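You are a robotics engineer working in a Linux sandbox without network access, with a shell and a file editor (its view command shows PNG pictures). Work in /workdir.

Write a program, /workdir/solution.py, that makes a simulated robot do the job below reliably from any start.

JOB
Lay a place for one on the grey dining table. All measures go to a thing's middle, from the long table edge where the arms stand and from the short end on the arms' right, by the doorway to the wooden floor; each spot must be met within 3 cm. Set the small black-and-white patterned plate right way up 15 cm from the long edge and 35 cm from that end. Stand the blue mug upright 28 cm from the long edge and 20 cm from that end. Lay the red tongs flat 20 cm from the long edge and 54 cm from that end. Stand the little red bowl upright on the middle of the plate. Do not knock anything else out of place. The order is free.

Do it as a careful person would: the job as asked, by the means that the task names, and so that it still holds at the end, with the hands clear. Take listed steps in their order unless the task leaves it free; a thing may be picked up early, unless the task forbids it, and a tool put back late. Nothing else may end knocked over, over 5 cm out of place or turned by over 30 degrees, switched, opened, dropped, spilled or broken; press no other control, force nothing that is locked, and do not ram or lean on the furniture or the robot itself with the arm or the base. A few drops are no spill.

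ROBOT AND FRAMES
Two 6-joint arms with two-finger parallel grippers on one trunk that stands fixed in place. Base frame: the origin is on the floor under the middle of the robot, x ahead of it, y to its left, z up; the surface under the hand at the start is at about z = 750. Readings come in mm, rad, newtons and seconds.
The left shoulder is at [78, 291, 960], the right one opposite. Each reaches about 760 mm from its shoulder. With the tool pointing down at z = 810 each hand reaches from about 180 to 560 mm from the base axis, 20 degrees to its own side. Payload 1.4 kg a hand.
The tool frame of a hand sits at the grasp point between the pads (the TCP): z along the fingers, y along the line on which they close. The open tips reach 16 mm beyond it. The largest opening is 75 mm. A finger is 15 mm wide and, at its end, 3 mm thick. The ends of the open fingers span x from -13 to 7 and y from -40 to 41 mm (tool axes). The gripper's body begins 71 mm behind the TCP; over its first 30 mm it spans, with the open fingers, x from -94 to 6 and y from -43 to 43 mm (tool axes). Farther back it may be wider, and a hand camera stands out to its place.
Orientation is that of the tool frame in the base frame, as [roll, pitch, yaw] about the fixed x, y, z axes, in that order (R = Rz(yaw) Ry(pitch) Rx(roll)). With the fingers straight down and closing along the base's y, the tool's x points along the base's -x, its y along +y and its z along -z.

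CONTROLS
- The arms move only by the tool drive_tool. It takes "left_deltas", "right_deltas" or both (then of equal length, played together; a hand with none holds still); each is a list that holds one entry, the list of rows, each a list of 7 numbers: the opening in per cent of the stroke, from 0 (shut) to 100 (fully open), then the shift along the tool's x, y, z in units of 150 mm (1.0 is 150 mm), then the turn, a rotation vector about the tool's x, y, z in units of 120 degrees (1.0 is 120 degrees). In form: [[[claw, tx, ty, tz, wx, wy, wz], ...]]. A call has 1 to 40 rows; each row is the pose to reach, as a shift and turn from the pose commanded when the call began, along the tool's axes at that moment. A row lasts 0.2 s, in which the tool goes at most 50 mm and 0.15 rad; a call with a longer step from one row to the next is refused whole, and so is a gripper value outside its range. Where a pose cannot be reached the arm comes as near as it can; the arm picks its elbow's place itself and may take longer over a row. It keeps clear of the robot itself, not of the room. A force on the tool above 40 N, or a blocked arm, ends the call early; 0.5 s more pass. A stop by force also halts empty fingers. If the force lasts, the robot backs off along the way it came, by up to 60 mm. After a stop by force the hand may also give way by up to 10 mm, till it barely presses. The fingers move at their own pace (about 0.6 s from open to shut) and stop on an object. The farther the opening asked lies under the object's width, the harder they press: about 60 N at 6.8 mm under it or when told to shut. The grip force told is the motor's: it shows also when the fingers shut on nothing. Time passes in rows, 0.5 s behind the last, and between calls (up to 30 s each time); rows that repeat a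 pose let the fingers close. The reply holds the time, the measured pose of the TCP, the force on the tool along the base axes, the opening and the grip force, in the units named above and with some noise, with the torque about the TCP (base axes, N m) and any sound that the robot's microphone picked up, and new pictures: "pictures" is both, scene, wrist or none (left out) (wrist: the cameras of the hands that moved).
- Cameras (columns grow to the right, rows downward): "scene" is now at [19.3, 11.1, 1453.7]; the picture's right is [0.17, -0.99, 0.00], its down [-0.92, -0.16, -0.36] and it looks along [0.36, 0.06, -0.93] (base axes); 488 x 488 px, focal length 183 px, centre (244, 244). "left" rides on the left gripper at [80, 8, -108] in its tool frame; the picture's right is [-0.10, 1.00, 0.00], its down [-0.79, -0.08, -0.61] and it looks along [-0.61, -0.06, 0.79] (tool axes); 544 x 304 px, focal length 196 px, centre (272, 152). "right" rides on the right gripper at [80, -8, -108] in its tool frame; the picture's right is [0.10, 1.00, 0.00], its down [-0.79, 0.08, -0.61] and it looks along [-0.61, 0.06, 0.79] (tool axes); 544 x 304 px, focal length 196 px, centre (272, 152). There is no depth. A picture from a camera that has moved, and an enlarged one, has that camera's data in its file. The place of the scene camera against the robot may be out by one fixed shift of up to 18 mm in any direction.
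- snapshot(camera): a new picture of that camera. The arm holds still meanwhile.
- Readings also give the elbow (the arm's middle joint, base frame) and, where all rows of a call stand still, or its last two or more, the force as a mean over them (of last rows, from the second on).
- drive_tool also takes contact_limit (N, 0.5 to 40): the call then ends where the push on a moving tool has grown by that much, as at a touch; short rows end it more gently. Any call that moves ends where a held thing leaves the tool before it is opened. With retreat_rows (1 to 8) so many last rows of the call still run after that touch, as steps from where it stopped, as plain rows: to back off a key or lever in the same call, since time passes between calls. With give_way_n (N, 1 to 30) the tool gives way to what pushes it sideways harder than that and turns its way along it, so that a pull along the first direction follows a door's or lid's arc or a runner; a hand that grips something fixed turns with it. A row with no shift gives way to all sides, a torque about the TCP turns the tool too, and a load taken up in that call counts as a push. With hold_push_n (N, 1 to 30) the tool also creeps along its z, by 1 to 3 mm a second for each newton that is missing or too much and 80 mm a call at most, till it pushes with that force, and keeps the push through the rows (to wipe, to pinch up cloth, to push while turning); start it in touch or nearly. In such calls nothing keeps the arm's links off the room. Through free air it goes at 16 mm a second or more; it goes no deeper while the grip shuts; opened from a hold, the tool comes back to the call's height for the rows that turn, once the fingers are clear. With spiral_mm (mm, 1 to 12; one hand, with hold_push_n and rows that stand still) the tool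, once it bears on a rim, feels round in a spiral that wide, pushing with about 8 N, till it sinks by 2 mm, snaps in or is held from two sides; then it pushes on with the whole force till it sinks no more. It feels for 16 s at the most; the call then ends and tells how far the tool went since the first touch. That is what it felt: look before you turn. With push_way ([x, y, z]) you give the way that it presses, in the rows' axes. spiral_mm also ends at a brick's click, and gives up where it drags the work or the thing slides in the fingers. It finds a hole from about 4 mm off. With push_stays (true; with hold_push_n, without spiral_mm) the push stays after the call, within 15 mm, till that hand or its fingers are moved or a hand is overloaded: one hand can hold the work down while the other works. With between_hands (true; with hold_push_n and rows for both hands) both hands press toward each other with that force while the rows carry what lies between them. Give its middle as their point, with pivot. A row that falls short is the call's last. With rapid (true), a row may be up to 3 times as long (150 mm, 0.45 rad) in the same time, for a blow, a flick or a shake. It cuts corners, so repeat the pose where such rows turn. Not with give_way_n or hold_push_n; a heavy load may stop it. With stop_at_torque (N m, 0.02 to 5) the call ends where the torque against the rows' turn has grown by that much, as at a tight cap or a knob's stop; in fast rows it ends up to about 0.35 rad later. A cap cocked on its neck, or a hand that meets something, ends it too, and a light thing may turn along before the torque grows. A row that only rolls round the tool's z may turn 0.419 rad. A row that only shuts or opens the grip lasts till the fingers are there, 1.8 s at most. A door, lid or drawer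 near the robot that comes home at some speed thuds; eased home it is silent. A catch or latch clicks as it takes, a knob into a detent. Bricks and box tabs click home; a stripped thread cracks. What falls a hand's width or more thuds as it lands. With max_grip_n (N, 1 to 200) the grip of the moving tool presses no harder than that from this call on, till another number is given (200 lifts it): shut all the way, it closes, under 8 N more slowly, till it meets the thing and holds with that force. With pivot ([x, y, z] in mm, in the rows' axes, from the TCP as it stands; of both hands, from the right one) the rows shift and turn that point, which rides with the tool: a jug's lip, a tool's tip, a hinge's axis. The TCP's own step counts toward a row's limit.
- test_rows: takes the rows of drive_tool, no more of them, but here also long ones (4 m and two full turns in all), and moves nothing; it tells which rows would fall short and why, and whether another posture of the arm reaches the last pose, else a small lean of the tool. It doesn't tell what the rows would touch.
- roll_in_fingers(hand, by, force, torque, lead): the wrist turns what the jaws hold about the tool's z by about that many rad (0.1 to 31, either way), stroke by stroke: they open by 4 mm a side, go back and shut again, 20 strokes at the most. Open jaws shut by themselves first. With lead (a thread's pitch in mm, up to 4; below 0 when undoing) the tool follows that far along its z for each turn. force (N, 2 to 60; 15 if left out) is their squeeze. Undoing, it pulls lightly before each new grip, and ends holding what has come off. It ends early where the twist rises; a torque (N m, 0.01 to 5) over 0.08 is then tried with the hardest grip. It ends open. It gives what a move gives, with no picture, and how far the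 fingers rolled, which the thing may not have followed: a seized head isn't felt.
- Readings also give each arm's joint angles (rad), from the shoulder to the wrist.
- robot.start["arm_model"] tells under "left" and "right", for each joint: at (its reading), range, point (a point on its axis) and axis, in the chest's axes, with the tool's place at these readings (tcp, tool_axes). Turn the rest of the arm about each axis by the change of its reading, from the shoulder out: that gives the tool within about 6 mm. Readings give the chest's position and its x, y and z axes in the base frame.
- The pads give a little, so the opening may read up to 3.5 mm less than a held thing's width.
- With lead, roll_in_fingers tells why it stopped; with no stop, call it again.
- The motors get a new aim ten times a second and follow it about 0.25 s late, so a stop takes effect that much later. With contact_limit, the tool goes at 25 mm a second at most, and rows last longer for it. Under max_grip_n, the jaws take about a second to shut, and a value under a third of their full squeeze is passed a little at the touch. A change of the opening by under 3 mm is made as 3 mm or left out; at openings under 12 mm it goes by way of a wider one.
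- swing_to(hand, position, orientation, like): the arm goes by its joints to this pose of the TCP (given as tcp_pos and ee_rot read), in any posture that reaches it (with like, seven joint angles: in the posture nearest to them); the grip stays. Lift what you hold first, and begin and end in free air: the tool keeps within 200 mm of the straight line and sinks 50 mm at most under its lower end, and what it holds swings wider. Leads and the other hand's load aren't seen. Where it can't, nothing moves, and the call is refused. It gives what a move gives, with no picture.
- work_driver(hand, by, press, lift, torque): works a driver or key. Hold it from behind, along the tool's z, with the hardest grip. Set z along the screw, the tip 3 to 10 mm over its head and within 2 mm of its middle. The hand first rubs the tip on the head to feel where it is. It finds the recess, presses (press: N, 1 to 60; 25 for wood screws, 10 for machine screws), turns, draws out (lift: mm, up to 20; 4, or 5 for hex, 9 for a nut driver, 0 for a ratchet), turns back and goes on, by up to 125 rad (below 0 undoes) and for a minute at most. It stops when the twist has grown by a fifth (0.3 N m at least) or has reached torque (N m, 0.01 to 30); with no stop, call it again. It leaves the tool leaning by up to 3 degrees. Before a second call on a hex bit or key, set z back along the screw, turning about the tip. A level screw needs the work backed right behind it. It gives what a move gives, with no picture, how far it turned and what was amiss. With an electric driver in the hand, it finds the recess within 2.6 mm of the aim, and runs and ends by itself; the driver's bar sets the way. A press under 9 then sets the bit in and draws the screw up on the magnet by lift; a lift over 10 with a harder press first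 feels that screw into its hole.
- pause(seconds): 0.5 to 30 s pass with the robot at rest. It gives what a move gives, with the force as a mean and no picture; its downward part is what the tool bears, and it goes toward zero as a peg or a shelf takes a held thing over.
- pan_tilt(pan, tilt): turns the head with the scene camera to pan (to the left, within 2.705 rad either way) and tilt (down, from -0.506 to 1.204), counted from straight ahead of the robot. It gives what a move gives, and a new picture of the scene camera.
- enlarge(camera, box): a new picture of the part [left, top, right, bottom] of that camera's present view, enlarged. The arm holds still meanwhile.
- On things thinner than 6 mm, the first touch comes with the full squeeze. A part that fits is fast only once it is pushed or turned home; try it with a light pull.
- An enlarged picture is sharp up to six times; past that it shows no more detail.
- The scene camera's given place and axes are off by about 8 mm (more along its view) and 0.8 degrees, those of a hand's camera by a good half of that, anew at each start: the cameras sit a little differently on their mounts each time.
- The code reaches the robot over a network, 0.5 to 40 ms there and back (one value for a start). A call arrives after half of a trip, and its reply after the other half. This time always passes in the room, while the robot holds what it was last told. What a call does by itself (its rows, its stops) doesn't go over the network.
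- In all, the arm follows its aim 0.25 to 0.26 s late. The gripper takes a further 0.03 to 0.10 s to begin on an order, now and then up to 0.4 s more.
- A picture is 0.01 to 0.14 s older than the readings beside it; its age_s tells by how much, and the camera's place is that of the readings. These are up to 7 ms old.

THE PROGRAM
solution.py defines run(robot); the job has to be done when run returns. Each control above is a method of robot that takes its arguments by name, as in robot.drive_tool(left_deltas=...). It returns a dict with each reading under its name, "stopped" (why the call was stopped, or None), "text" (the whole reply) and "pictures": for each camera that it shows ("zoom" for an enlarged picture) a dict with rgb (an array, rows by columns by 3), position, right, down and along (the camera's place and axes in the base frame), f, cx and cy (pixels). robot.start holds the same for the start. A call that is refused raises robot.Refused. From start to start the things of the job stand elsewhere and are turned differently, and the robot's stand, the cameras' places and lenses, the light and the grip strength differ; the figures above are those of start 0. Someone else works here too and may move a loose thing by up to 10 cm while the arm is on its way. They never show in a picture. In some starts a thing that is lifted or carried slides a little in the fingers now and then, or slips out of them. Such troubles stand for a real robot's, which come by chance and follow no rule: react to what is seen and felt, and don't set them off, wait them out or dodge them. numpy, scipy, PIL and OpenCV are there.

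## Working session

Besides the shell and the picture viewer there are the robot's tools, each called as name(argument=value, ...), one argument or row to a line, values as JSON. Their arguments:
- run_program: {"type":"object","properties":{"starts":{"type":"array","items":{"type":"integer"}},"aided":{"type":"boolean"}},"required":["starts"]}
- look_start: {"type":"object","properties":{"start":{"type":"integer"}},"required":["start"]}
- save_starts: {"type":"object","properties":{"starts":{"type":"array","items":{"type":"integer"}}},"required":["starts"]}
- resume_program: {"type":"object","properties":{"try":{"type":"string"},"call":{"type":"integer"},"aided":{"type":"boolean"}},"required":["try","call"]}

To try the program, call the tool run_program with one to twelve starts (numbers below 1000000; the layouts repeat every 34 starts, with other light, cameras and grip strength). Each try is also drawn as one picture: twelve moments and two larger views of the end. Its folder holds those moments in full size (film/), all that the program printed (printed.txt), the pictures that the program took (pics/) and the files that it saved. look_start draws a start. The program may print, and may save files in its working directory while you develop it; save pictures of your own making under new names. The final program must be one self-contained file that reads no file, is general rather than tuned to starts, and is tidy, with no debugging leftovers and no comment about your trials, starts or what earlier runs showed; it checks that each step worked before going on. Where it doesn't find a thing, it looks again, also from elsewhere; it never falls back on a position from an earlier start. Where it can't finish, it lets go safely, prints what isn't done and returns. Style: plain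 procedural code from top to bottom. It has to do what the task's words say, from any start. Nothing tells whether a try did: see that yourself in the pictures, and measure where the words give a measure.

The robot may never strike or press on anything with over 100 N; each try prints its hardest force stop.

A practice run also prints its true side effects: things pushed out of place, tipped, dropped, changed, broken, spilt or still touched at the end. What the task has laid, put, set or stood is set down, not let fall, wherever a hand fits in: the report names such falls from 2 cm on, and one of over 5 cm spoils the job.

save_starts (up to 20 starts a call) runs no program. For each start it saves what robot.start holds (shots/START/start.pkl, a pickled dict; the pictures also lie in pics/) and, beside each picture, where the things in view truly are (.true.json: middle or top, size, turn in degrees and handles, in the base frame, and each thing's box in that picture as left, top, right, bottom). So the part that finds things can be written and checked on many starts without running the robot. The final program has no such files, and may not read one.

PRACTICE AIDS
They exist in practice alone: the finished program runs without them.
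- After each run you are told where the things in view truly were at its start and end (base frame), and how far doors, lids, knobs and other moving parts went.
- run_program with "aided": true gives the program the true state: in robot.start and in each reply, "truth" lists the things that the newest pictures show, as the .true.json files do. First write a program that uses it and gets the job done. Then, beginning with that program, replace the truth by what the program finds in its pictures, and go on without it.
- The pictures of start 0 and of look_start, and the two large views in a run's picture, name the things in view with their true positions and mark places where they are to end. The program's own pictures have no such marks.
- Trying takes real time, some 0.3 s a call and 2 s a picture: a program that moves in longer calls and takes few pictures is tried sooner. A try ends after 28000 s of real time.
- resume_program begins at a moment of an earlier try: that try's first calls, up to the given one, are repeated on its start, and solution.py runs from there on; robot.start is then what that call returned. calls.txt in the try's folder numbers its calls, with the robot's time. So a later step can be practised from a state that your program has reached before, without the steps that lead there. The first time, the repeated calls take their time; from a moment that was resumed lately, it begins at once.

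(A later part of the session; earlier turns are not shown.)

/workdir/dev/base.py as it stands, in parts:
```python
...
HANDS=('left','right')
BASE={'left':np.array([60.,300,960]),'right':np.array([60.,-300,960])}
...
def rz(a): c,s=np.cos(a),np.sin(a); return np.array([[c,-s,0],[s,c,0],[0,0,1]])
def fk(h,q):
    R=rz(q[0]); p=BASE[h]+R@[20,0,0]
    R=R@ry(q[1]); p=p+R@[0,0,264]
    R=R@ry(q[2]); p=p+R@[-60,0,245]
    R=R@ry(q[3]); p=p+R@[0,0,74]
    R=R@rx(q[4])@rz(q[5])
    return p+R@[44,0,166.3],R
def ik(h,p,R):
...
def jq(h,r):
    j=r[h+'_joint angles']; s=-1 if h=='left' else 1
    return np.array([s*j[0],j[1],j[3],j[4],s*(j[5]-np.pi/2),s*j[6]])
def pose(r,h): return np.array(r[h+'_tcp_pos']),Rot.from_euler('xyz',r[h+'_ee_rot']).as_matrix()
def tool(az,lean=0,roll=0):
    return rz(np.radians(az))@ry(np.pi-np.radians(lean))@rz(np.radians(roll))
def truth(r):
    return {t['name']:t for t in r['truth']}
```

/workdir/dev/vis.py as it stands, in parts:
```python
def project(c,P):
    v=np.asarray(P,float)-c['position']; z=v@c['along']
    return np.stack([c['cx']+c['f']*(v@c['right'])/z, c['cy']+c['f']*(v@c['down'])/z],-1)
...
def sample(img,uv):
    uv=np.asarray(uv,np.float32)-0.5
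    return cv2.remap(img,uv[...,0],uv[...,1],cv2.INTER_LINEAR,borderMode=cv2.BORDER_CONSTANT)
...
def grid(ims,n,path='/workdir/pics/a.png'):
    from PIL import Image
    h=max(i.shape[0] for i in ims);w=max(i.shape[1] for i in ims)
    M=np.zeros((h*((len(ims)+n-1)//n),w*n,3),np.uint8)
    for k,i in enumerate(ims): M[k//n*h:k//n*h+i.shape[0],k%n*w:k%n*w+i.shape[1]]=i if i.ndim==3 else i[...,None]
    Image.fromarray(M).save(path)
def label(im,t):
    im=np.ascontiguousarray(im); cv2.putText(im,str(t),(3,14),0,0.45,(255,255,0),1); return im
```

```bash
cd /workdir; cat > dev/e3.py <<'E'
def run(robot):
    S=robot.start; T=truth(S); log=[]
    def keep(tag,r,**k):
        log.append(dict(tag=tag,r={a:b for a,b in r.items()},**k)); return r
    def swing(h,p,R,tag=None):
        p=np.array(p,float)
        if ik(h,p,R) is None: print('no ik',tag); return
        try: r=robot.swing_to(hand=h,position=list(p),orientation=list(Rot.from_matrix(R).as_euler('xyz')))
        except robot.Refused as e: print('refused',tag,e); return
        if tag: keep(tag,dict(r,**robot.snapshot(camera=h)),h=h)
        return r
    keep('start',S)
    PL=fk('left',[0.7,0.0,1.6,1.45,0,0]); PR=fk('right',[-0.4,0,1.6,1.45,0,0])
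    swing('right',*PR)
    swing('left',*fk('left',[-0.15,0.55,1.15,1.2,0,0]),tag='fwd')
    r=keep('sceneA',robot.pan_tilt(pan=0.2,tilt=1.05)); c=r['pictures']['scene']
    def zoom(tag,P):
        uv=project(c,P); m=(uv.max(0)+uv.min(0))/2; k=np.ptp(uv,axis=0).max()/2
        b=np.clip(np.r_[m-k,m+k],0,488)
        keep(tag,robot.enlarge(camera='scene',box=[int(v) for v in b]))
    zoom('nearA',[[100,500,750],[300,1000,750],[100,1000,750]])
    swing('left',*PL)
    keep('sceneB',robot.snapshot(camera='scene'))
    zoom('workB',[[150,-480,750],[150,600,750],[800,-480,750]])
    for n in ('side plate','mug','tongs','ramekin'):
        if n in T: zoom('zoom '+n,np.array(T[n]['centre'])+[[-170,-150,0],[170,150,0]])
    for h,sg in (('left',-1),('right',1)):
        for i,(az,r,z,lean,roll,side) in enumerate([(25,300,960,0,0,0),(45,330,930,20,0,0),(20,480,910,35,0,0),(35,380,900,55,85,0),(55,420,910,55,-85,0),(35,420,930,25,0,30),(5,330,930,10,50,0)]):
            a=np.radians(sg*az); p=BASE[h]+r*np.array([np.cos(a),np.sin(a),0]); p[2]=z+15
            swing(h,p,tool(sg*(az+side),lean,sg*roll),tag=f'{h}{i}')
        swing(h,*(PL if h=='left' else PR))
    pickle.dump(log,open('log.pkl','wb'))
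E
cat dev/base.py dev/vis.py dev/e3.py > solution.py
```

```text
(no output)
```

run_program(
  starts=[2,4,7,11,12,13,18,20,22,28,31,32],
  aided=true,
)

```text
start 2: the program ran to its end; ended at 25 s after 42 calls; force stops 0; side effects: none; picture: runs/007_start2/film.png
truly, at the start (base frame, mm): side plate middle [430.0, 50.0, 758.0], turned 0.0 degrees; dining table middle [638.0, 240.0, 375.0], turned 0.0 degrees; mug middle [242.0, -275.0, 797.0], turned 0.0 degrees; tongs middle [394.0, 252.0, 765.0], turned 0.0 degrees; ramekin middle [635.0, -166.0, 773.0], turned 74.0 degrees
truly, at the end (base frame, mm): side plate middle [430.0, 50.0, 758.0], turned 0.0 degrees; dining table middle [638.0, 240.0, 375.0], turned 0.0 degrees; mug middle [242.0, -275.0, 797.0], turned 0.0 degrees; tongs middle [394.0, 252.0, 765.0], turned 0.0 degrees; ramekin middle [635.0, -166.0, 773.0], turned 74.0 degrees; rag ball middle [386.0, 779.0, 808.0]

start 4: the program ran to its end; ended at 25 s after 42 calls; force stops 0; side effects: none; picture: runs/007_start4/film.png
truly, at the start (base frame, mm): side plate middle [480.0, 150.0, 758.0], turned 0.0 degrees; dining table middle [688.0, 340.0, 375.0], turned 0.0 degrees; mug middle [461.0, -252.0, 797.0], turned 0.0 degrees; tongs middle [504.0, 310.0, 765.0], turned 0.0 degrees; ramekin middle [645.0, 92.0, 773.0], turned 98.0 degrees
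truly, at the end (base frame, mm): side plate middle [480.0, 150.0, 758.0], turned 0.0 degrees; dining table middle [688.0, 340.0, 375.0], turned 0.0 degrees; mug middle [461.0, -252.0, 797.0], turned 0.0 degrees; tongs middle [504.0, 310.0, 765.0], turned 0.0 degrees; ramekin middle [645.0, 92.0, 773.0], turned 98.0 degrees

start 7: the program ran to its end; ended at 26 s after 42 calls; force stops 0; side effects: none; picture: runs/007_start7/film.png
truly, at the start (base frame, mm): side plate middle [343.0, 91.0, 758.0], turned 85.0 degrees; dining table middle [638.0, 290.0, 375.0], turned 0.0 degrees; mug middle [415.0, -359.0, 797.0], turned 0.0 degrees; tongs middle [430.0, 363.0, 765.0], turned 0.0 degrees; ramekin middle [607.0, -86.0, 773.0], turned -177.0 degrees
truly, at the end (base frame, mm): side plate middle [343.0, 91.0, 758.0], turned 85.0 degrees; dining table middle [638.0, 290.0, 375.0], turned 0.0 degrees; mug middle [415.0, -359.0, 797.0], turned 0.0 degrees; tongs middle [430.0, 363.0, 765.0], turned 0.0 degrees; ramekin middle [607.0, -86.0, 773.0], turned -177.0 degrees

start 11: the program ran to its end; ended at 25 s after 42 calls; force stops 0; side effects: none; picture: runs/007_start11/film.png
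truly, at the start (base frame, mm): side plate middle [426.0, 193.0, 758.0], turned 178.0 degrees; dining table middle [738.0, 390.0, 375.0], turned 0.0 degrees; mug middle [326.0, -173.0, 797.0], turned 0.0 degrees; tongs middle [405.0, 336.0, 765.0], turned 0.0 degrees; ramekin middle [696.0, 4.0, 773.0], turned 110.0 degrees
truly, at the end (base frame, mm): side plate middle [426.0, 193.0, 758.0], turned 178.0 degrees; dining table middle [738.0, 390.0, 375.0], turned 0.0 degrees; mug middle [326.0, -173.0, 797.0], turned 0.0 degrees; tongs middle [405.0, 336.0, 765.0], turned 0.0 degrees; ramekin middle [696.0, 4.0, 773.0], turned 110.0 degrees; left sliding door middle [28.0, -687.0, 1085.0], slid to 0.0 (shut 775.0, open 0.0)
truly, parts that move: left sliding door slides from 775 (shut) to 0 (open) mm: 0 at the start, 0 to 0 on the way, 0 at the end

start 12: the program ran to its end; ended at 26 s after 42 calls; force stops 0; side effects: none; picture: runs/007_start12/film.png
truly, at the start (base frame, mm): side plate middle [277.0, 99.0, 758.0], turned 2.0 degrees; dining table middle [588.0, 290.0, 375.0], turned 0.0 degrees; mug middle [390.0, -317.0, 797.0], turned 0.0 degrees; tongs middle [321.0, 264.0, 765.0], turned 0.0 degrees; ramekin middle [568.0, 3.0, 773.0], turned -140.0 degrees
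truly, at the end (base frame, mm): side plate middle [277.0, 99.0, 758.0], turned 2.0 degrees; dining table middle [588.0, 290.0, 375.0], turned 0.0 degrees; mug middle [390.0, -317.0, 797.0], turned 0.0 degrees; tongs middle [321.0, 264.0, 765.0], turned 0.0 degrees; ramekin middle [568.0, 3.0, 773.0], turned -140.0 degrees; rag ball middle [336.0, 829.0, 808.0]

start 13: the program ran to its end; ended at 25 s after 42 calls; force stops 0; side effects: none; picture: runs/007_start13/film.png
truly, at the start (base frame, mm): side plate middle [246.0, 143.0, 758.0], turned 94.0 degrees; dining table middle [588.0, 290.0, 375.0], turned 0.0 degrees; mug middle [260.0, -291.0, 797.0], turned 0.0 degrees; tongs middle [326.0, 316.0, 765.0], turned 0.0 degrees; ramekin middle [548.0, 55.0, 773.0], turned -142.0 degrees
truly, at the end (base frame, mm): side plate middle [246.0, 143.0, 758.0], turned 94.0 degrees; dining table middle [588.0, 290.0, 375.0], turned 0.0 degrees; mug middle [260.0, -291.0, 797.0], turned 0.0 degrees; tongs middle [326.0, 316.0, 765.0], turned 0.0 degrees; ramekin middle [548.0, 55.0, 773.0], turned -142.0 degrees; rag ball middle [336.0, 829.0, 808.0]

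start 18: the program ran to its end; ended at 25 s after 42 calls; force stops 0; side effects: none; picture: runs/007_start18/film.png
truly, at the start (base frame, mm): side plate middle [456.0, 79.0, 758.0], turned 95.0 degrees; dining table middle [738.0, 290.0, 375.0], turned 0.0 degrees; mug middle [323.0, -237.0, 797.0], turned 0.0 degrees; tongs middle [524.0, 254.0, 765.0], turned 0.0 degrees; ramekin middle [672.0, -2.0, 773.0], turned 92.0 degrees
truly, at the end (base frame, mm): side plate middle [456.0, 79.0, 758.0], turned 95.0 degrees; dining table middle [738.0, 290.0, 375.0], turned 0.0 degrees; mug middle [323.0, -237.0, 797.0], turned 0.0 degrees; tongs middle [524.0, 254.0, 765.0], turned 0.0 degrees; ramekin middle [672.0, -2.0, 773.0], turned 92.0 degrees

start 20: the program ran to its end; ended at 25 s after 42 calls; force stops 0; side effects: none; picture: runs/007_start20/film.png
truly, at the start (base frame, mm): side plate middle [396.0, 95.0, 758.0], turned -171.0 degrees; dining table middle [638.0, 290.0, 375.0], turned 0.0 degrees; mug middle [412.0, -264.0, 797.0], turned 0.0 degrees; tongs middle [474.0, 236.0, 765.0], turned 0.0 degrees; ramekin middle [570.0, -50.0, 773.0], turned -163.0 degrees
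truly, at the end (base frame, mm): side plate middle [396.0, 95.0, 758.0], turned -171.0 degrees; dining table middle [638.0, 290.0, 375.0], turned 0.0 degrees; mug middle [412.0, -264.0, 797.0], turned 0.0 degrees; tongs middle [474.0, 236.0, 765.0], turned 0.0 degrees; ramekin middle [570.0, -50.0, 773.0], turned -163.0 degrees

start 22: the program ran to its end; ended at 25 s after 42 calls; force stops 0; side effects: none; picture: runs/007_start22/film.png
truly, at the start (base frame, mm): side plate middle [481.0, 220.0, 758.0], turned -97.0 degrees; dining table middle [688.0, 340.0, 375.0], turned 0.0 degrees; mug middle [329.0, -286.0, 797.0], turned 0.0 degrees; tongs middle [428.0, 443.0, 765.0], turned 0.0 degrees; ramekin middle [645.0, -107.0, 773.0], turned 127.0 degrees; rag ball middle [436.0, 879.0, 808.0]; rag ball middle [547.0, 873.0, 803.0]
truly, at the end (base frame, mm): side plate middle [481.0, 220.0, 758.0], turned -97.0 degrees; dining table middle [688.0, 340.0, 375.0], turned 0.0 degrees; mug middle [329.0, -286.0, 797.0], turned 0.0 degrees; tongs middle [428.0, 443.0, 765.0], turned 0.0 degrees; ramekin middle [645.0, -107.0, 773.0], turned 127.0 degrees

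start 28: the program ran to its end; ended at 26 s after 42 calls; force stops 0; side effects: none; picture: runs/007_start28/film.png
truly, at the start (base frame, mm): side plate middle [435.0, 78.0, 758.0], turned 1.0 degrees; dining table middle [638.0, 240.0, 375.0], turned 0.0 degrees; mug middle [420.0, -402.0, 797.0], turned 0.0 degrees; tongs middle [454.0, 350.0, 765.0], turned 0.0 degrees; ramekin middle [601.0, -175.0, 773.0], turned -78.0 degrees
truly, at the end (base frame, mm): side plate middle [435.0, 78.0, 758.0], turned 1.0 degrees; dining table middle [638.0, 240.0, 375.0], turned 0.0 degrees; mug middle [420.0, -402.0, 797.0], turned 0.0 degrees; tongs middle [454.0, 350.0, 765.0], turned 0.0 degrees; ramekin middle [601.0, -175.0, 773.0], turned -78.0 degrees; rag ball middle [386.0, 779.0, 808.0]

start 31: the program ran to its end; ended at 25 s after 42 calls; force stops 0; side effects: none; picture: runs/007_start31/film.png
truly, at the start (base frame, mm): side plate middle [459.0, 151.0, 758.0], turned -83.0 degrees; dining table middle [688.0, 340.0, 375.0], turned 0.0 degrees; mug middle [505.0, -274.0, 797.0], turned 0.0 degrees; tongs middle [541.0, 406.0, 765.0], turned 0.0 degrees; ramekin middle [624.0, -9.0, 773.0], turned -134.0 degrees
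truly, at the end (base frame, mm): side plate middle [459.0, 151.0, 758.0], turned -83.0 degrees; dining table middle [688.0, 340.0, 375.0], turned 0.0 degrees; mug middle [505.0, -274.0, 797.0], turned 0.0 degrees; tongs middle [541.0, 406.0, 765.0], turned 0.0 degrees; ramekin middle [624.0, -9.0, 773.0], turned -134.0 degrees

start 32: the program ran to its end; ended at 25 s after 42 calls; force stops 0; side effects: none; picture: runs/007_start32/film.png
truly, at the start (base frame, mm): side plate middle [434.0, 83.0, 758.0], turned 91.0 degrees; dining table middle [638.0, 240.0, 375.0], turned 0.0 degrees; mug middle [354.0, -300.0, 797.0], turned 0.0 degrees; tongs middle [408.0, 222.0, 765.0], turned 0.0 degrees; ramekin middle [497.0, -100.0, 773.0], turned 92.0 degrees
truly, at the end (base frame, mm): side plate middle [434.0, 83.0, 758.0], turned 91.0 degrees; dining table middle [638.0, 240.0, 375.0], turned 0.0 degrees; mug middle [354.0, -300.0, 797.0], turned 0.0 degrees; tongs middle [408.0, 222.0, 765.0], turned 0.0 degrees; ramekin middle [497.0, -100.0, 773.0], turned 92.0 degrees; rag ball middle [386.0, 779.0, 808.0]
```

```bash
cd /workdir; cat > dev/t.py <<'E'
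for f in ('base','vis','fit0'): exec(open(f'/workdir/dev/{f}.py').read())
ims=[]
for s in (12,11,31):
    D={l['tag']:l for l in pickle.load(open(f'/workdir/runs/007_start{s}/log.pkl','rb'))}
    for t in ('sceneA','nearA','workB'):
        ims.append(label(list(D[t]['r']['pictures'].values())[0]['rgb'].copy(),f'{s} {t}'))
grid(ims,3)
E
python3 dev/t.py
```

```text
(no output)
```

View /workdir/pics/a.png

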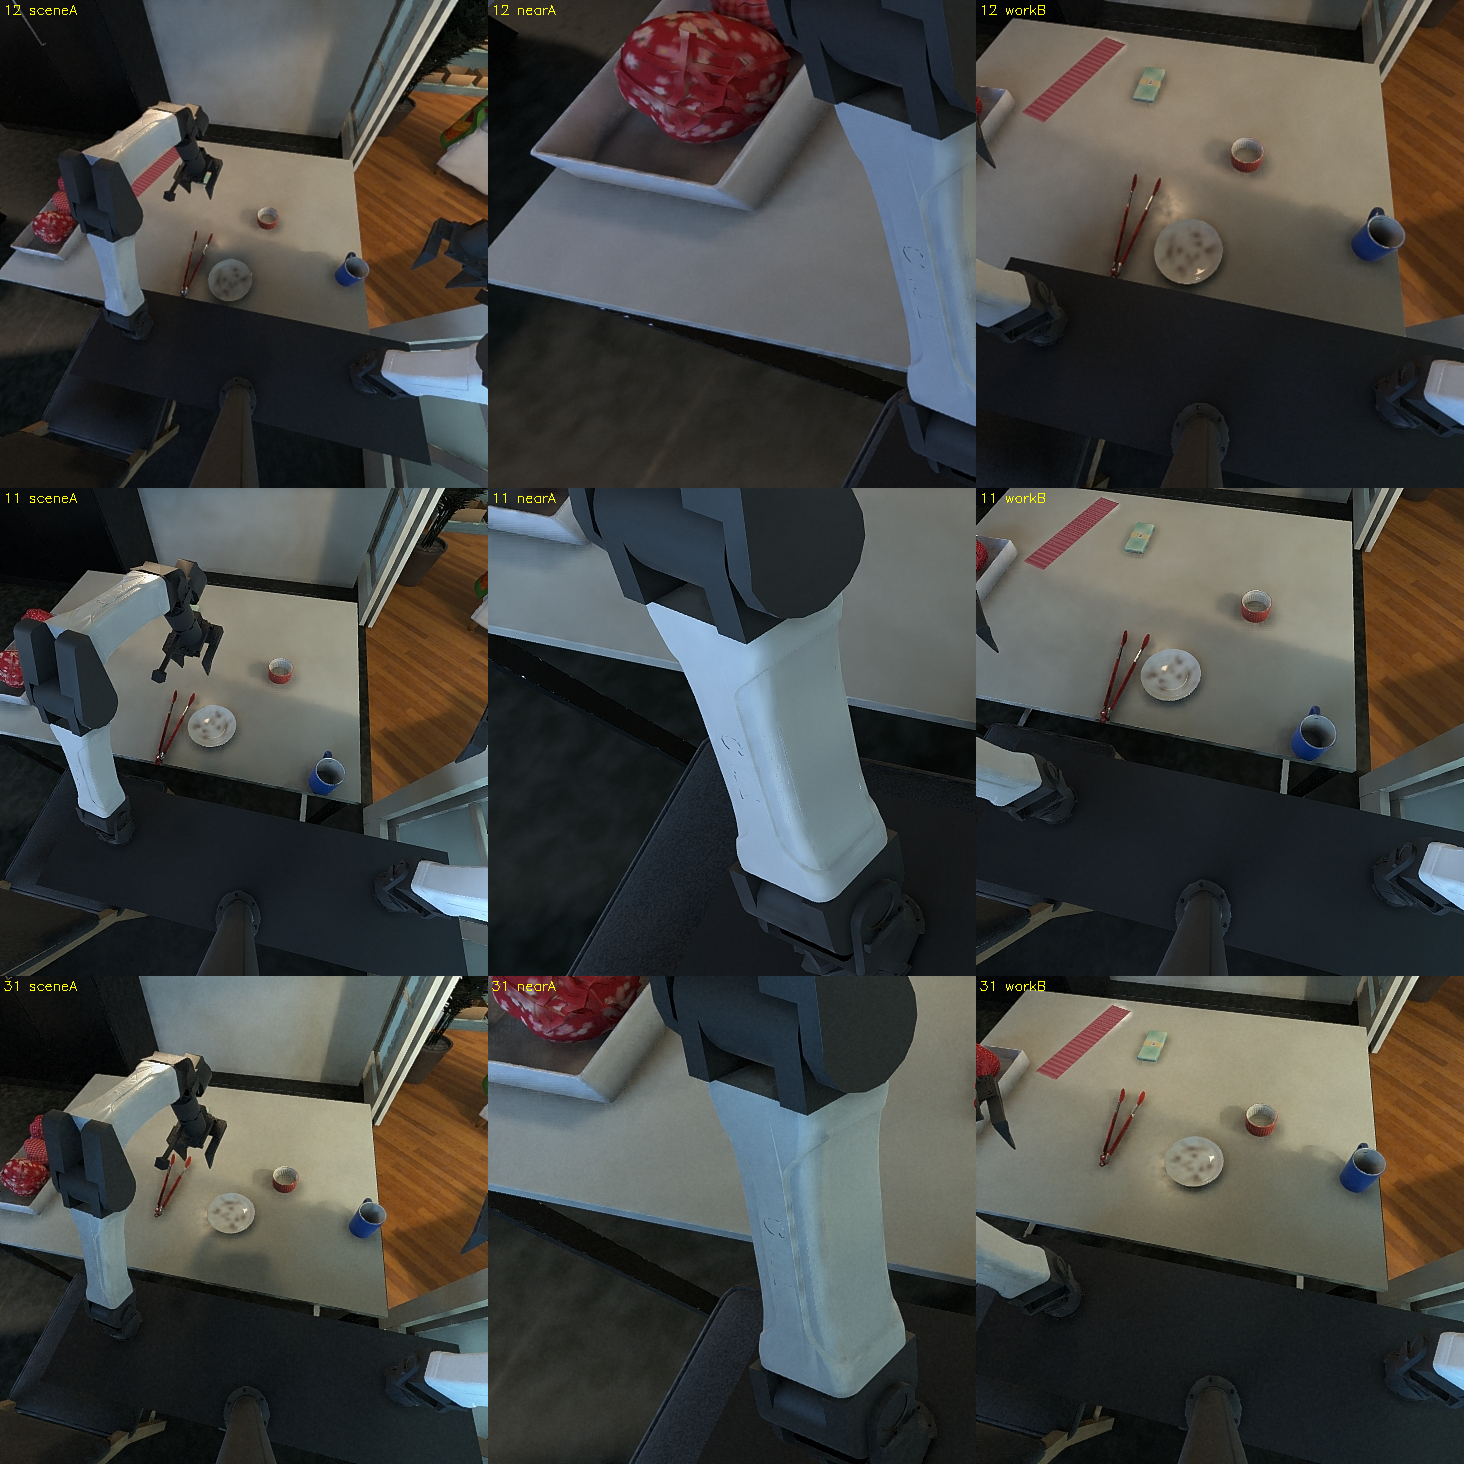

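```bash
cd /workdir; cat > dev/see0.py <<'E'
TABLE_Z=750.
def turn(v): return Rot.from_rotvec(v).as_matrix()
def moved(cam,R,shift):
    return dict(cam,position=cam['position']+shift,right=R@cam['right'],down=R@cam['down'],along=R@cam['along'])
def prepare(cam,hand=False):
    rgb=cv2.GaussianBlur(cam['rgb'].astype(np.float32),(0,0),0.8); logs=np.log(rgb+12)
    clear=np.zeros(rgb.shape[:2],np.uint8); clear[3:-3,3:-3]=1
    if hand: cv2.fillPoly(clear,[np.array([(205,108),(240,108),(248,205),(296,205),(304,108),(340,108),(465,225),(430,304),(114,304),(79,225)])],0)
    return dict(cam,any=logs,red=logs[...,0]-logs[...,1],blue=logs[...,2]-logs[...,0],pale=rgb[...,2]/(np.percentile(rgb[...,2],70)+10),dark=-logs.mean(2),clear=clear)
def circle(c,r,z,ch,n=90):
    a=np.arange(n)*2*np.pi/n
    return np.stack([c[0]+r*np.cos(a),c[1]+r*np.sin(a),a*0+z],1),np.stack([-np.sin(a),np.cos(a),0*a],1),ch
def segment(a,b,ch,n):
    a,b=np.array(a,float),np.array(b,float)
    return a+(b-a)*((np.arange(n)+.5)/n)[:,None],np.tile((b-a)/np.linalg.norm(b-a),(n,1)),ch
def find_edges(cam,curve,reach):
    P,T,ch=curve
    uv=project(cam,P); t=project(cam,P+T)-uv; t/=np.linalg.norm(t,axis=1,keepdims=True)+1e-9
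    n=np.stack([-t[:,1],t[:,0]],1)
    s=np.arange(-reach-1.5,reach+1.51,0.5); S=np.clip(uv,-2000,2000)[:,None]+n[:,None]*s[None,:,None]
    v=sum(sample(cam[ch.strip('+-')],S+t[:,None]*d) for d in(-1.5,0,1.5))/3
    g=v[:,4:]-v[:,:-4]
    g=np.linalg.norm(g,axis=-1)/1.7 if ch=='any' else g*(1 if ch[0]=='+' else -1)
    ok=sample(cam['clear'],S)[:,2:-2]*((P-cam['position'])@cam['along']>30)[:,None]
    g=g*ok; s=s[2:-2]
    j=np.clip(np.argmax(np.sqrt(np.maximum(g,0))*np.exp(-0.25*(s/reach)**2),1),1,len(s)-2); i=np.arange(len(P))
    a,b,c=g[i,j-1],g[i,j],g[i,j+1]
    d=s[j]+0.5*np.clip(0.5*(a-c)/np.minimum(a-2*b+c,-1e-6),-1,1)
    found=(b>0.035)&(b>=a)&(b>=c)&(ok[i,j-1]>0)&(ok[i,j+1]>0)
    return uv+n*d[:,None],n,found*np.clip(b/0.12,0,1),ok[:,len(s)//2]>0
def fit(model,mean,spread,reaches,start=None,dbg=None):
    """model(x)-> list of (cam,curve)"""
    mean=np.array(mean,float); L=np.diag(spread) if np.ndim(spread)==1 else np.linalg.cholesky(spread)
    u=np.zeros(len(mean)) if start is None else np.array(start,float)
    for reach in reaches:
        obs=[find_edges(cam,curve,reach) for cam,curve in model(mean+L@u)]
        U,N,W,V=[np.concatenate(z) for z in zip(*obs)]
        def res(u): return ((np.concatenate([project(cam,curve[0]) for cam,curve in model(mean+L@u)])-U)*N).sum(1)*(W>0)
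        r=res(u); J=np.stack([(res(u+e*1e-3)-r)*1e3 for e in np.eye(len(u))],1); step=np.zeros(len(u))
        for k in (1,.7,.5,.4,.4,.4):
            w=W/(1+((r+J@step)/(reach*k))**2)**2/4
            H=J.T@(J*w[:,None])+np.eye(len(u)); step=-np.linalg.solve(H,J.T@(w*r)+u)
        u=u+step
    r=res(u); good=(W>0)*(abs(r)<1.2); cuts=np.cumsum([len(o[0]) for o in obs])[:-1]
    if dbg is not None:
        for (cam,_),UU,ww,gg in zip(model(mean+L@u),np.split(U,cuts),np.split(W,cuts),np.split(good,cuts)):
            im=dbg.setdefault(id(cam['rgb']),cam['rgb'].copy())
            for p,w_,g_ in zip(UU,ww,gg):
                if w_: cv2.circle(im,(int(p[0]),int(p[1])),0,(0,255,0) if g_ else (255,0,255),-1)
    return dict(x=mean+L@u,cov=L@np.linalg.inv(H)@L.T,hits=np.array([g.sum() for g in np.split(good,cuts)]),seen=np.array([g.sum() for g in np.split(V,cuts)]),score=(W*good).sum()-u@u/2)
def finger_curves(v=(40.2,38.6,6.5,41.3,44.6,52.5)):
    V=np.array([(-45,v[0],-25),(-10,v[1],16),(v[2],38,16),(v[2],v[3],16),(v[2],v[4],-2),(v[2],v[5],-25)])
    return [segment(a*[1,s,1],b*[1,s,1],'+dark' if s>0 else '-dark',n) for s in(1,-1) for a,b,n in zip(V,V[1:],(16,6,2,10,12))]
def in_tool(c,p,R): return dict(c,position=R.T@(c['position']-p),right=R.T@c['right'],down=R.T@c['down'],along=R.T@c['along'])
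def best_fit(model,mean,spread,reaches,n,**k):
    rng=np.random.default_rng(0)
    return max((fit(model,mean,spread,reaches,start=rng.normal(size=len(mean))*(i>0),**k) for i in range(n)),key=lambda f:f['score'])
E
cat > dev/t.py <<'E'
for f in ('base','vis','see0'): exec(open(f'/workdir/dev/{f}.py').read())
cams=[]
for h in HANDS:
  for s in range(34):
    d=pickle.load(open(f'/workdir/shots/{s}/start.pkl','rb'));cams.append(prepare(in_tool(d['pictures'][h],*pose(d,h))))
v=np.array([40.2,38.6,6.5,41.3,44.6,52.5]); I=np.eye(3)
for it in range(3):
    X=[];N=[];DV=[]
    for c in cams:
        C=finger_curves(v)
        f=best_fit(lambda x:[(moved(c,turn(x[3:]),x[:3]),k) for k in C],np.zeros(6),[4,4,4,.006,.006,.006],(14,8,4,2),1); x=f['x']
        X.append(x);N.append(f['hits'].sum())
        y=fit(lambda y:[(moved(c,turn(x[3:]),y[:3]),k) for k in finger_curves(v+y[3:])],np.r_[x[:3],np.zeros(6)],[2,2,2,3,3,3,3,3,3],(4,3))['x']
        DV.append(y[3:])
    X=np.array(X);print(v,np.mean(X[:34,:3],0),np.mean(X[34:,:3],0),X[:,:3].std(0),np.sort(N)[[0,1,2,10,34]]); v=v+np.median(DV,0)
E
time python3 dev/t.py
```

```text
[40.2 38.6  6.5 41.3 44.6 52.5] [2.2 0.3 1.6] [ 1.7 -0.2  2.1] [3.9 2.7 3.5] [55 55 60 65 70]
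[40.5 38.6  6.4 41.4 44.2 52.1] [2.1 0.3 0.8] [ 1.5 -0.2  1.3] [3.9 2.7 3.5] [38 54 58 66 73]
[40.5 38.7  6.3 41.1 43.9 51.5] [1.9 0.3 0.2] [ 1.3 -0.2  0.5] [3.9 2.7 3.6] [48 56 58 69 75]
real	0m5.232s
user	0m5.213s
sys	0m0.208s
```

```bash
cd /workdir; python3 - <<'E'
s=open('dev/see0.py').read()
s=s.replace("v=(40.2,38.6,6.5,41.3,44.6,52.5)","v=(40.5,38.7,5,41.1,43.9,51.5)").replace("(-45,v[0],-25),(-10,v[1],16)","(-46.5,v[0],-25),(-11.5,v[1],16)")
open('dev/see0.py','w').write(s)
E
cat > dev/t.py <<'E'
for f in ('base','vis','see0'): exec(open(f'/workdir/dev/{f}.py').read())
np.set_printoptions(precision=2)
OUT=[];CAL={};ims=[]
for s in (2, 4, 7, 11, 12, 13, 18, 20, 22, 28, 31, 32):
    D={l['tag']:l for l in pickle.load(open(f'/workdir/runs/007_start{s}/log.pkl','rb'))};T=truth(D['start']['r']);T.update(truth(D['sceneB']['r']))
    C={t:prepare(list(D[t]['r']['pictures'].values())[0]) for t in D if t[:4] in('scen','near','work','zoom')}
    tb=T['dining table']['centre']; n=tb[0]-467.5; r=tb[1]-680
    def model(x):
        cam={t:moved(c,turn(x[:3]),x[3:6]) for t,c in C.items()}
        E=[segment((n,r,750),(n+935,r,750),'-pale',60),segment((n+935,r,750),(n+935,r+1360,750),'-pale',60),segment((n+935,r+1360,750),(n+600,r+1360,750),'-pale',20)]
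        out=[(cam[t],e) for t in('sceneB','workB') for e in E]+[(cam['nearA'],segment((n,r+1360,x[6]),(n,560,x[6]),'-pale',60))]
        if n>200: out+=[(cam['workB'],segment((n,450,x[6]),(n,r,x[6]),'-pale',60))]
        out+=[(cam['zoom side plate'],circle(T['side plate']['centre'],x[7],766,'any')),(cam['zoom ramekin'],circle(T['ramekin']['centre'],x[8],796,'+red')),(cam['zoom mug'],circle(np.array(T['mug']['centre'])-[x[10],0,0],x[9],845,'+blue'))]
        return out
    x0=np.r_[np.zeros(6),730,79.3,42.3,38,17.5]; sp=[.012]*3+[12]*3+[8,1,1,1,1]
    f=fit(lambda x:model(x)[:6],x0,sp,(14,8,4,2)); dbg={}
    f=fit(model,x0,sp,(10,6,3,2),start=(f['x']-x0)/sp,dbg=dbg); x=f['x']; CAL[s]=x[:6]
    cam=moved(C['workB'],turn(x[:3]),x[3:6])
    g=fit(lambda y:[(cam,segment((y[0],-400,893),(y[0],400,893),'+pale',60)),(cam,segment((-60,y[1],893),(150,y[1],893),'+pale',30))],[153,-410],[10,10],(12,6,3,2),dbg=dbg)
    print(s,np.degrees(x[:3]),x[3:],g['x'],f['hits'],g['hits'],g['seen']); OUT.append(np.r_[x,g['x']])
    if s in(11,12): ims+=[dbg[id(C[t]['rgb'])] for t in('sceneB','workB','nearA')]
print(np.mean(OUT,0),np.std(OUT,0),sep='\n'); pickle.dump(CAL,open('/workdir/dev/cal.pkl','wb'))
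grid(ims,3)
E
time python3 dev/t.py
```

```text
2 [-0.03 -0.57  0.79] [-12.79  -5.88  12.54 726.19  79.79  42.61  38.23  17.67] [ 154.96 -410.  ] [55 56 20 57 53 20 60 76 73 55] [60  0] [60  0]
4 [-0.25 -0.42  0.57] [ -3.9   10.71 -11.56 724.05  79.81  42.72  38.16  17.93] [ 154.79 -410.  ] [55 58 20 55 49 19 54 21 70 69 55] [10  0] [57  0]
7 [-0.1   0.49  0.03] [  9.23  -2.78   8.57 726.07  79.64  42.76  38.18  18.07] [ 155.77 -410.  ] [42 59 20 45 52 20 44 77 72 47] [57  0] [59  0]
11 [-0.02  0.95  0.21] [  2.64 -13.16  14.41 725.38  79.69  42.54  38.15  17.88] [ 155.5 -410. ] [50 56 20 50 36 12 27 46 78 80 54] [14  0] [60  0]
12 [-0.21  0.49 -0.5 ] [ 11.7  -12.03   2.98 725.6   79.81  42.67  38.23  18.04] [ 155.79 -410.  ] [38 58 20 41 53 14 54 82 78 53] [60  0] [60  0]
13 [0.24 0.33 0.04] [ -6.75 -10.28  10.74 724.04  79.74  42.73  38.25  17.76] [ 155.01 -410.  ] [41 53 20 47 53 19 55 62 75 51] [57  0] [60  0]
18 [ 0.49 -0.06  0.03] [ 13.71   9.98   2.12 724.7   79.74  42.64  38.24  17.87] [ 156.17 -410.  ] [52 55 20 51 51 20 48 53 74 76 65] [13  0] [57  0]
20 [-0.14  0.65 -0.24] [ -3.98  -0.46   4.01 725.07  79.83  42.7   38.29  18.11] [ 154.91 -410.  ] [52 60 20 51 51 20 38 73 79 55] [57  0] [59  0]
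22 [ 0.49 -0.13  0.48] [  1.95  -7.08   3.03 725.17  79.8   42.53  38.17  17.92] [ 155.34 -410.  ] [48 58 20 44 44 20 54 39 81 78 46] [12  0] [58  0]
28 [ 0.49 -0.15 -0.11] [  1.66  -9.22  12.21 726.4   79.83  42.58  38.2   18.02] [ 155.53 -410.  ] [44 56 20 49 50 20 59 76 83 44] [57  0] [59  0]
31 [ 0.63 -0.47 -0.23] [ -6.08  -2.08  14.77 724.09  79.82  42.83  38.    17.94] [ 154.98 -410.  ] [48 60 20 49 49 20 40 23 72 69 39] [10  0] [59  0]
32 [-0.15 -0.48  0.05] [  5.36  -5.75   2.61 726.04  79.76  42.64  38.24  18.  ] [ 155.42 -410.  ] [58 58 20 53 56 20 60 74 82 52] [57  0] [59  0]
[   0.      0.      0.      1.06   -4.      6.37  725.23   79.77   42.66   38.2    17.93  155.35 -410.  ]
[0.01 0.01 0.01 7.73 7.42 7.15 0.83 0.06 0.09 0.07 0.12 0.41 0.  ]
real	0m2.294s
user	0m2.373s
sys	0m0.120s
```

```bash
cd /workdir; cat >> dev/see0.py <<'E'
def true_world(T):
    tb=T['dining table']['centre']; n=tb[0]-467.5; r=tb[1]-680
    return [circle(T['side plate']['centre'],79.8,766,'any'),circle(T['ramekin']['centre'],42.65,796,'+red',60),circle(np.array(T['mug']['centre'])-[17.9,0,0],38.2,845,'+blue',60),
      segment((n,r,750),(n+935,r,750),'-pale',60),segment((n+935,r,750),(n+935,r+1360,750),'-pale',60),segment((n,r+1360,750),(n,r,750),'-pale',80)]
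E
cat > dev/t.py <<'E'
for f in ('base','vis','see0'): exec(open(f'/workdir/dev/{f}.py').read())
REC=[]
for s in (2, 4, 7, 11, 12, 13, 18, 20, 22, 28, 31, 32):
    L=pickle.load(open(f'/workdir/runs/007_start{s}/log.pkl','rb'));T=truth(L[0]['r']);[T.update(truth(l['r'])) for l in L]
    W=true_world(T)
    for h in HANDS:
        c=prepare(in_tool(L[0]['r']['pictures'][h],*pose(L[0]['r'],h)));C=finger_curves()
        m=fit(lambda x:[(moved(c,turn(x[3:]),x[:3]),k) for k in C],np.zeros(6),[4,4,4,.006,.006,.006],(14,8,4,2))['x']
        ct=moved(c,turn(m[3:]),m[:3])
        for l in [dict(L[0],h=h)]+L:
            if l.get('h')!=h: continue
            p,R=pose(l['r'],h); q=jq(h,l['r']); pic=prepare(l['r']['pictures'][h],True)
            def cam(x):
                Rt=turn(x[:3])@R
                return dict(pic,position=p+x[3:]+Rt@ct['position'],right=Rt@ct['right'],down=Rt@ct['down'],along=Rt@ct['along'])
            f=best_fit(lambda x:(lambda c:[(c,k) for k in W])(cam(x)),np.zeros(6),[.045]*3+[8]*3,(16,8,4,2),20); x=f['x']
            A=rz(q[0]).T; sd=np.sqrt(np.diag(f['cov']))
            REC.append(dict(s=s,h=h,q=q,x=x,cov=f['cov'],hits=f['hits'],p=p,R=R,tag=l['tag']))
            if s in (4,12,28): print(s,l['tag'],np.degrees(q).round(),np.degrees(A@x[:3]),A@x[3:],np.degrees(sd[:3].max()).round(1),sd[3:].max().round(1),f['hits'])
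pickle.dump(REC,open('/workdir/dev/rec.pkl','wb'))
E
time python3 dev/t.py
```

```text
4 start [-21.  21.  85.  73.  -1. -21.] [ 0.6 -0.4 -4.4] [ 0.  -0.1 -0. ] 0.4 2.7 [33 13 15  8 13  0]
4 fwd [-9. 31. 67. 68. -0. -0.] [ 1.4 -0.6 -3.7] [-3.   1.   0.3] 0.7 2.4 [66  6  0 16 14  0]
4 left0 [-25.  15.  88.  76.   0.  -0.] [ 0.5 -0.5 -4.4] [ 1.2 -0.4  1.4] 0.5 2.8 [49  0  0  4 10 14]
4 left1 [-45.   5. 108.  48.   0.  -0.] [ 2.1 -0.3 -4.4] [ 0.7  0.5 -0.3] 0.4 1.7 [60 19  8  9 12 10]
4 left2 [-20.  24.  91.  30.   0.  -0.] [ 3.  -0.1 -3.5] [-1.8  2.2 -0.1] 0.4 1.6 [25 29 10 14 29  0]
4 left3 [-25.  -4. 149. -19.   8. -79.] [ 4.5 -0.2 -2. ] [-1.5  0.3 -4.1] 0.6 2.3 [34 28  0 22 21  0]
4 left4 [-63.   2. 140. -17.  -7.  80.] [ 3.3  0.7 -3.2] [ 2.4  0.1 -1. ] 1.2 6.6 [ 0  0 23  7  0  6]
4 left5 [-33.  21.  88.  49.  13.  30.] [ 2.1 -1.2 -4.1] [ 1.3  0.1 -0.1] 0.3 1.5 [13 49 11 13 12  6]
4 left6 [  1.  11. 101.  58.   1. -44.] [ 1.5 -0.3 -4.5] [-3.4 -1.7 -0.6] 0.5 1.9 [60 34  0  0 11  7]
4 start [36. 24. 82. 74.  0. 36.] [-0.  -1.5 -1.1] [0.8 0.9 0.8] 0.6 3.2 [31  0 16 12  2  2]
4 right0 [25. 15. 88. 76. -0. -0.] [ 0.6 -1.2 -0.9] [1.8 0.7 1.4] 0.8 2.9 [ 0  0 17 26  0 38]
4 right1 [ 45.   5. 107.  48.  -0.  -0.] [-0.1 -1.3 -0.8] [0.8 3.7 0.8] 0.2 1.4 [57  0 13  0 14 40]
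4 right2 [20. 24. 91. 29.  0.  0.] [ 0.1 -1.2 -0.8] [-0.9  2.5  4.2] 0.3 1.8 [62 14  0 32 14  0]
4 right3 [ 25.  -4. 149. -19.  -8.  79.] [ 0.1 -1.2 -0.9] [-3.7  0.4  5.4] 0.4 2.7 [25 20  0 16 33  0]
4 right4 [ 63.   2. 140. -17.   7. -80.] [ 0.5 -0.4 -0.2] [0.  4.  2.2] 1.2 3.6 [42  0  0  0  0 28]
4 right5 [ 33.  21.  89.  49. -13. -30.] [-0.1 -1.  -0.7] [-1.9  2.   3.1] 0.5 2.2 [47 14  0  0 17 22]
4 right6 [ -1.  11. 100.  58.  -1.  44.] [ 0.2 -1.9 -0.8] [ 0.8 -1.3  1.6] 0.4 2.2 [ 0  8 22 20 13  0]
12 start [-28.  12.  86.  82.   1. -28.] [-0.9  0.1 -0.6] [-1.   0.6 -0. ] 0.3 1.7 [68  0 20 15 10  0]
12 fwd [-9. 31. 67. 68.  0. -0.] [-0.6  0.4 -0.5] [-2.2  0.5  0.2] 0.8 5.0 [ 0 29  0 18 18  0]
12 left0 [-25.  15.  88.  76.   0.  -0.] [-1.1  0.1 -0.9] [-0.9  1.2 -0. ] 0.3 1.6 [63 21 20  5  8  0]
12 left1 [-45.   5. 108.  48.   0.  -0.] [-0.4  0.6 -1. ] [-3.   1.6 -1.1] 1.2 2.9 [40  0  0 16 12  0]
12 left2 [-20.  24.  92.  29.  -0.  -0.] [ 0.1  0.7 -0.8] [-3.9  2.9  0.1] 0.9 3.7 [ 0 36  0 19 25  0]
12 left3 [-25.  -4. 149. -20.   8. -79.] [ 0.8  0.3 -1.4] [-2.3  2.1 -3.5] 0.3 2.0 [25 30  0 14 20  0]
12 left4 [-63.   2. 140. -17.  -7.  80.] [ 0.4  1.3 -1.6] [-2.4  1.9 -4.1] 0.6 2.9 [25  0  9 16  0  3]
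12 left5 [-33.  21.  88.  50.  13.  30.] [-0.   0.4 -1.2] [-1.7  1.1 -0.7] 0.3 1.2 [18 36  0 11 14 19]
12 left6 [  1.  11. 100.  58.   1. -44.] [-1.   0.1 -1. ] [-1.9 -0.2  1. ] 1.2 6.2 [ 0 36  0  0 12  0]
12 start [40.  8. 89. 83. -0. 40.] [ 0.7  2.1 -1.4] [-2.  -3.5  0.3] 0.4 2.4 [72  4 15  9  9  0]
12 right0 [25. 15. 88. 76. -0.  0.] [ 1.1  2.4 -1.3] [-1.  -2.   0.6] 0.4 1.5 [65 11 27 20  0  1]
12 right1 [ 45.   5. 107.  48.   0.   0.] [ 0.7  2.7 -0.8] [-3.4 -3.9 -4.6] 0.7 3.2 [56  0  0  0 10 24]
12 right2 [20. 24. 91. 29.  0. -0.] [ 1.2  2.3 -0.6] [-3.7 -6.2 -5.2] 0.5 3.4 [ 0 30  0 21 13  0]
12 right3 [ 25.  -4. 149. -19.  -8.  79.] [ 0.9  2.4 -0.9] [-4.7 -1.5 -4.2] 1.5 6.3 [ 0 23  0  0 27  0]
12 right4 [ 63.   2. 140. -18.   7. -80.] [0.4 3.4 0.4] [-5.2 -8.3 -8.7] 1.1 3.0 [47  0  0  0  0 18]
12 right5 [ 33.  21.  88.  49. -13. -30.] [ 0.6  2.6 -0.6] [-4.3 -4.4 -3.2] 0.3 1.3 [71 19  0  0 10 31]
12 right6 [ -1.  11. 101.  58.  -1.  44.] [ 1.8  1.8 -1. ] [-0.5 -0.8 -1.1] 0.3 1.4 [ 0 25 23 17 12  0]
28 start [-32.  17.  91.  72.   1. -32.] [-0.9  0.9  1.4] [-0.8  2.9  0.5] 1.4 5.2 [55  0  0 14 10  0]
28 fwd [-8. 31. 66. 68.  0. -0.] [-1.5  1.2  1.1] [-1.6  2.1 -2. ] 0.3 2.4 [51 29  0 19 10  0]
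28 left0 [-25.  15.  88.  76.  -0.  -0.] [-1.5  0.8  1. ] [-0.8  3.5 -0.5] 0.3 1.9 [54  0 23  1  8  6]
28 left1 [-45.   5. 107.  48.  -0.  -0.] [-1.4  1.4  0.4] [-4.   4.5 -2.9] 0.5 1.7 [67 11  0  6 10  7]
28 left2 [-20.  24.  91.  29.   0.   0.] [-1.4  1.5  0.6] [-2.6  5.2 -3.9] 0.3 2.8 [24 30  0 20 24  0]
28 left3 [-25.  -4. 149. -19.   8. -79.] [-0.7  1.6  0.7] [ 0.5  5.3 -6.5] 0.4 1.4 [59 21  0 11 19  0]
28 left4 [-63.   2. 140. -17.  -7.  80.] [-0.3  2.7  0.1] [ 0.6  3.6 -5. ] 1.2 7.9 [ 0  0 10 13  0  3]
28 left5 [-33.  21.  88.  49.  13.  30.] [-1.4  1.7  0.5] [-3.6  3.5 -1.8] 0.6 1.4 [44  5  0 13 14  4]
28 left6 [  1.  11. 100.  58.   1. -44.] [-0.7  1.   0.6] [ 0.9 -0.9 -0.5] 1.6 6.5 [32  0  0  0 12  0]
28 start [14. 18. 90. 72. -1. 14.] [-2.7  1.  -2.8] [ 0.1 -0.3  3.3] 0.3 1.8 [72 10 22  5 15  0]
28 right0 [25. 15. 88. 76. -0.  0.] [-2.5  0.7 -2.4] [ 0.2 -1.6  2.6] 0.5 2.3 [12  0 23 21  0 18]
28 right1 [ 45.   5. 107.  48.   0.   0.] [-1.7  1.1 -3.2] [-3.1 -1.1  1. ] 0.3 1.4 [41 25  0  0 12 45]
28 right2 [20. 24. 91. 29.  0. -0.] [-0.4  1.2 -3.7] [-2.8 -1.4  0.3] 0.3 1.1 [28 37  0 23 12  0]
28 right3 [ 25.  -4. 149. -19.  -8.  79.] [ 1.3  1.8 -2.2] [ 0.6 -4.9  0.2] 1.0 3.1 [31 17  0  0 21  0]
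28 right4 [ 64.   2. 140. -17.   7. -80.] [-0.5  1.1 -2.5] [-4.1 -1.3 -1.6] 1.4 2.7 [41  0  0  0  0 21]
28 right5 [ 33.  21.  89.  49. -13. -30.] [-2.1  1.4 -3.3] [-3.6 -0.5  1. ] 0.3 1.1 [66 21  0  0 14 28]
28 right6 [ -1.  11. 100.  59.  -1.  44.] [-1.2  1.3 -2.6] [ 0.1 -2.3  0.9] 0.6 2.5 [ 0 35  3 20  9  0]
real	0m41.844s
user	0m41.845s
sys	0m0.060s
```

```bash
cd /workdir; cat > dev/t.py <<'E'
for f in ('base','vis','see0'): exec(open(f'/workdir/dev/{f}.py').read())
from scipy.optimize import least_squares
REC=pickle.load(open('/workdir/dev/rec.pkl','rb'))
def pred(r,y,mode):
    h,q=r['h'],r['q']; p0,R0=fk(h,q); p,R=fk(h,q+y[:6])
    d=p-p0+y[6:9]
    if mode==1: d=p-p0+rz(q[0])@y[6:9]
    if mode==2: d=p-p0+R0@y[6:9]
    return np.r_[Rot.from_matrix(R@R0.T).as_rotvec(),d]
for mode in(0,1,2):
  RES=[];Y=[];tot=0
  for s in sorted({r['s'] for r in REC}):
    for h in HANDS:
        rs=[r for r in REC if r['s']==s and r['h']==h and r['hits'].sum()>60]
        Li=[np.linalg.inv(np.linalg.cholesky(r['cov']+np.diag([.004]*3+[.7]*3)**2)) for r in rs]
        sp=np.array([.01,.01,.01,.04,.04,.04,12,12,12])
        o=least_squares(lambda y:np.concatenate([l@(pred(r,y,mode)-r['x']) for r,l in zip(rs,Li)]+[y/sp]),np.zeros(9),x_scale=sp,loss='soft_l1'); y=o.x; tot+=o.cost
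        RES+=[pred(r,y,mode)-r['x'] for r in rs if r['hits'].sum()>90];Y.append(y)
        if mode==0: print(s,h,np.degrees(y[:6]),y[6:],'at start',pred(rs[0],y,0)[3:],round(o.cost,1))
  RES=np.array(RES);Y=np.array(Y);print(mode,tot,np.degrees(RES[:,:3].std(0)),RES[:,3:].std(0),np.degrees(Y[:,:6].std(0)),Y[:,6:].std(0),np.degrees(Y[:,:6].mean(0)))
E
time python3 dev/t.py
```

```text
2 left [ 0.1  0.2  0.3 -0.3  0.6 -2.4] [-0.2  4.6  1.8] at start [-1.   1.8 -0.3] 26.1
2 right [-0.2 -0.   0.3 -0.5  0.5  2. ] [-1.8 -1.9  2.4] at start [-0.5 -2.4  0.9] 11.8
4 left [-0.  -0.   0.3 -0.4 -0.4  4.6] [-2.  -3.1  0.9] at start [-0.8  1.3 -0.2] 15.0
4 right [ 0.  -0.2  0.5 -1.7  0.1  0.9] [-4.8 -1.4  2. ] at start [-0.8  2.   0.1] 14.5
7 left [ 0.  -0.2  1.1  2.2 -1.1 -3.3] [13.7 -1.1  1.2] at start [ 3.5  6.9 -0.8] 12.4
7 right [ 0.1 -0.1  0.6 -0.9  2.2 -0.3] [-2.9  5.3  3. ] at start [ 0.5  0.6 -0.2] 15.5
11 left [ 0.2 -0.3  0.4 -4.4 -0.4  0.6] [-16.6  -2.1   1.7] at start [ 0.1 -3.1 -1.4] 17.2
11 right [-0.5 -0.2  0.8 -3.6 -0.   0.8] [-12.5   0.3   2.4] at start [-1.2  5.4 -1.7] 21.2
12 left [ 0.3  0.1  0.5 -0.1  0.9  1.2] [1.1 1.5 1.8] at start [-0.4  1.8 -0.2] 7.3
12 right [-0.5  0.   1.5  0.8 -0.9  0.7] [ 8.7 -0.9  4.7] at start [ 1.7 -5.5  0.1] 15.2
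13 left [-0.2 -0.3  0.9  0.4 -1.   3.9] [ 3.8 -3.4  1.5] at start [-0.   4.2  0. ] 13.1
13 right [-0.7  0.2  0.1 -1.4 -2.  -1.8] [-6.5 -0.5  4.8] at start [-2.9  2.7  3.2] 10.2
18 left [ 0.1 -0.4  0.3 -1.6  0.  -0.7] [-5.4  1.  -0.8] at start [-0.2 -1.2 -1. ] 14.2
18 right [ 0.4 -0.5  1.2 -0.6  2.   0.9] [-0.3  2.3  5.3] at start [-0.8 -1.6  2.3] 18.4
20 left [-0.2 -0.5  1.6  0.7 -1.1  0.9] [ 7.1 -0.4  6.4] at start [-0.1  7.3  3.2] 23.0
20 right [-0.3  0.1  1.5  1.8 -0.8 -1.6] [13.1 -0.6  4.2] at start [ 0.9 -8.7 -0. ] 20.3
22 left [ 0.2 -0.2 -0.1 -0.8  0.5 -2.1] [-3.5  1.6 -0.4] at start [-0.6  2.3  0.5] 17.5
22 right [ 0.1 -0.4  0.7 -2.5  1.7 -0.2] [-8.6  3.   4.4] at start [0.1 3.5 1.7] 14.4
28 left [ 0.5 -0.1  0.1  1.3  1.2 -0.6] [ 5.6  1.9 -1.3] at start [0.4 4.  0.1] 13.7
28 right [ 0.5 -0.   0.4  0.7  2.5  3. ] [2.8 2.  3.4] at start [-0.9 -1.3  2.1] 16.3
31 left [ 0.2  0.   0.5  0.1 -0.2  2.8] [ 2.4 -1.8  1.8] at start [ 1.4  2.8 -0.1] 8.5
31 right [ 0.2  0.   0.4 -0.3  1.  -0.1] [0.8 0.8 1. ] at start [ 1.5 -1.1 -1.5] 10.4
32 left [ 0.  -0.1  0.1  1.  -0.7  3.8] [ 3.9 -3.  -0. ] at start [0.9 4.2 0.2] 9.3
32 right [ 0.2 -0.2  0.7 -0.4  1.3 -0.5] [0.3 1.1 3.4] at start [ 0.8 -2.4  1. ] 15.5
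0 360.94077086849126 [0.3 0.2 0.2] [1.  1.2 0.9] [0.3 0.2 0.5 1.5 1.2 2. ] [7.  2.3 1.9] [ 0.  -0.1  0.6 -0.4  0.2  0.5]
1 409.5584402012477 [0.3 0.2 0.2] [1.2 1.6 1. ] [0.4 0.2 0.4 1.5 1.1 2. ] [6.5 4.1 2.2] [-0.  -0.   0.4 -0.4  0.2  0.5]
2 438.3279682049799 [0.3 0.3 0.2] [1.2 1.8 1.1] [0.6 1.1 1.2 1.8 1.2 2. ] [2.  1.8 2. ] [ 0.1  0.   0.4 -0.4  0.3  0.6]
real	0m5.712s
user	0m5.865s
sys	0m0.047s
```

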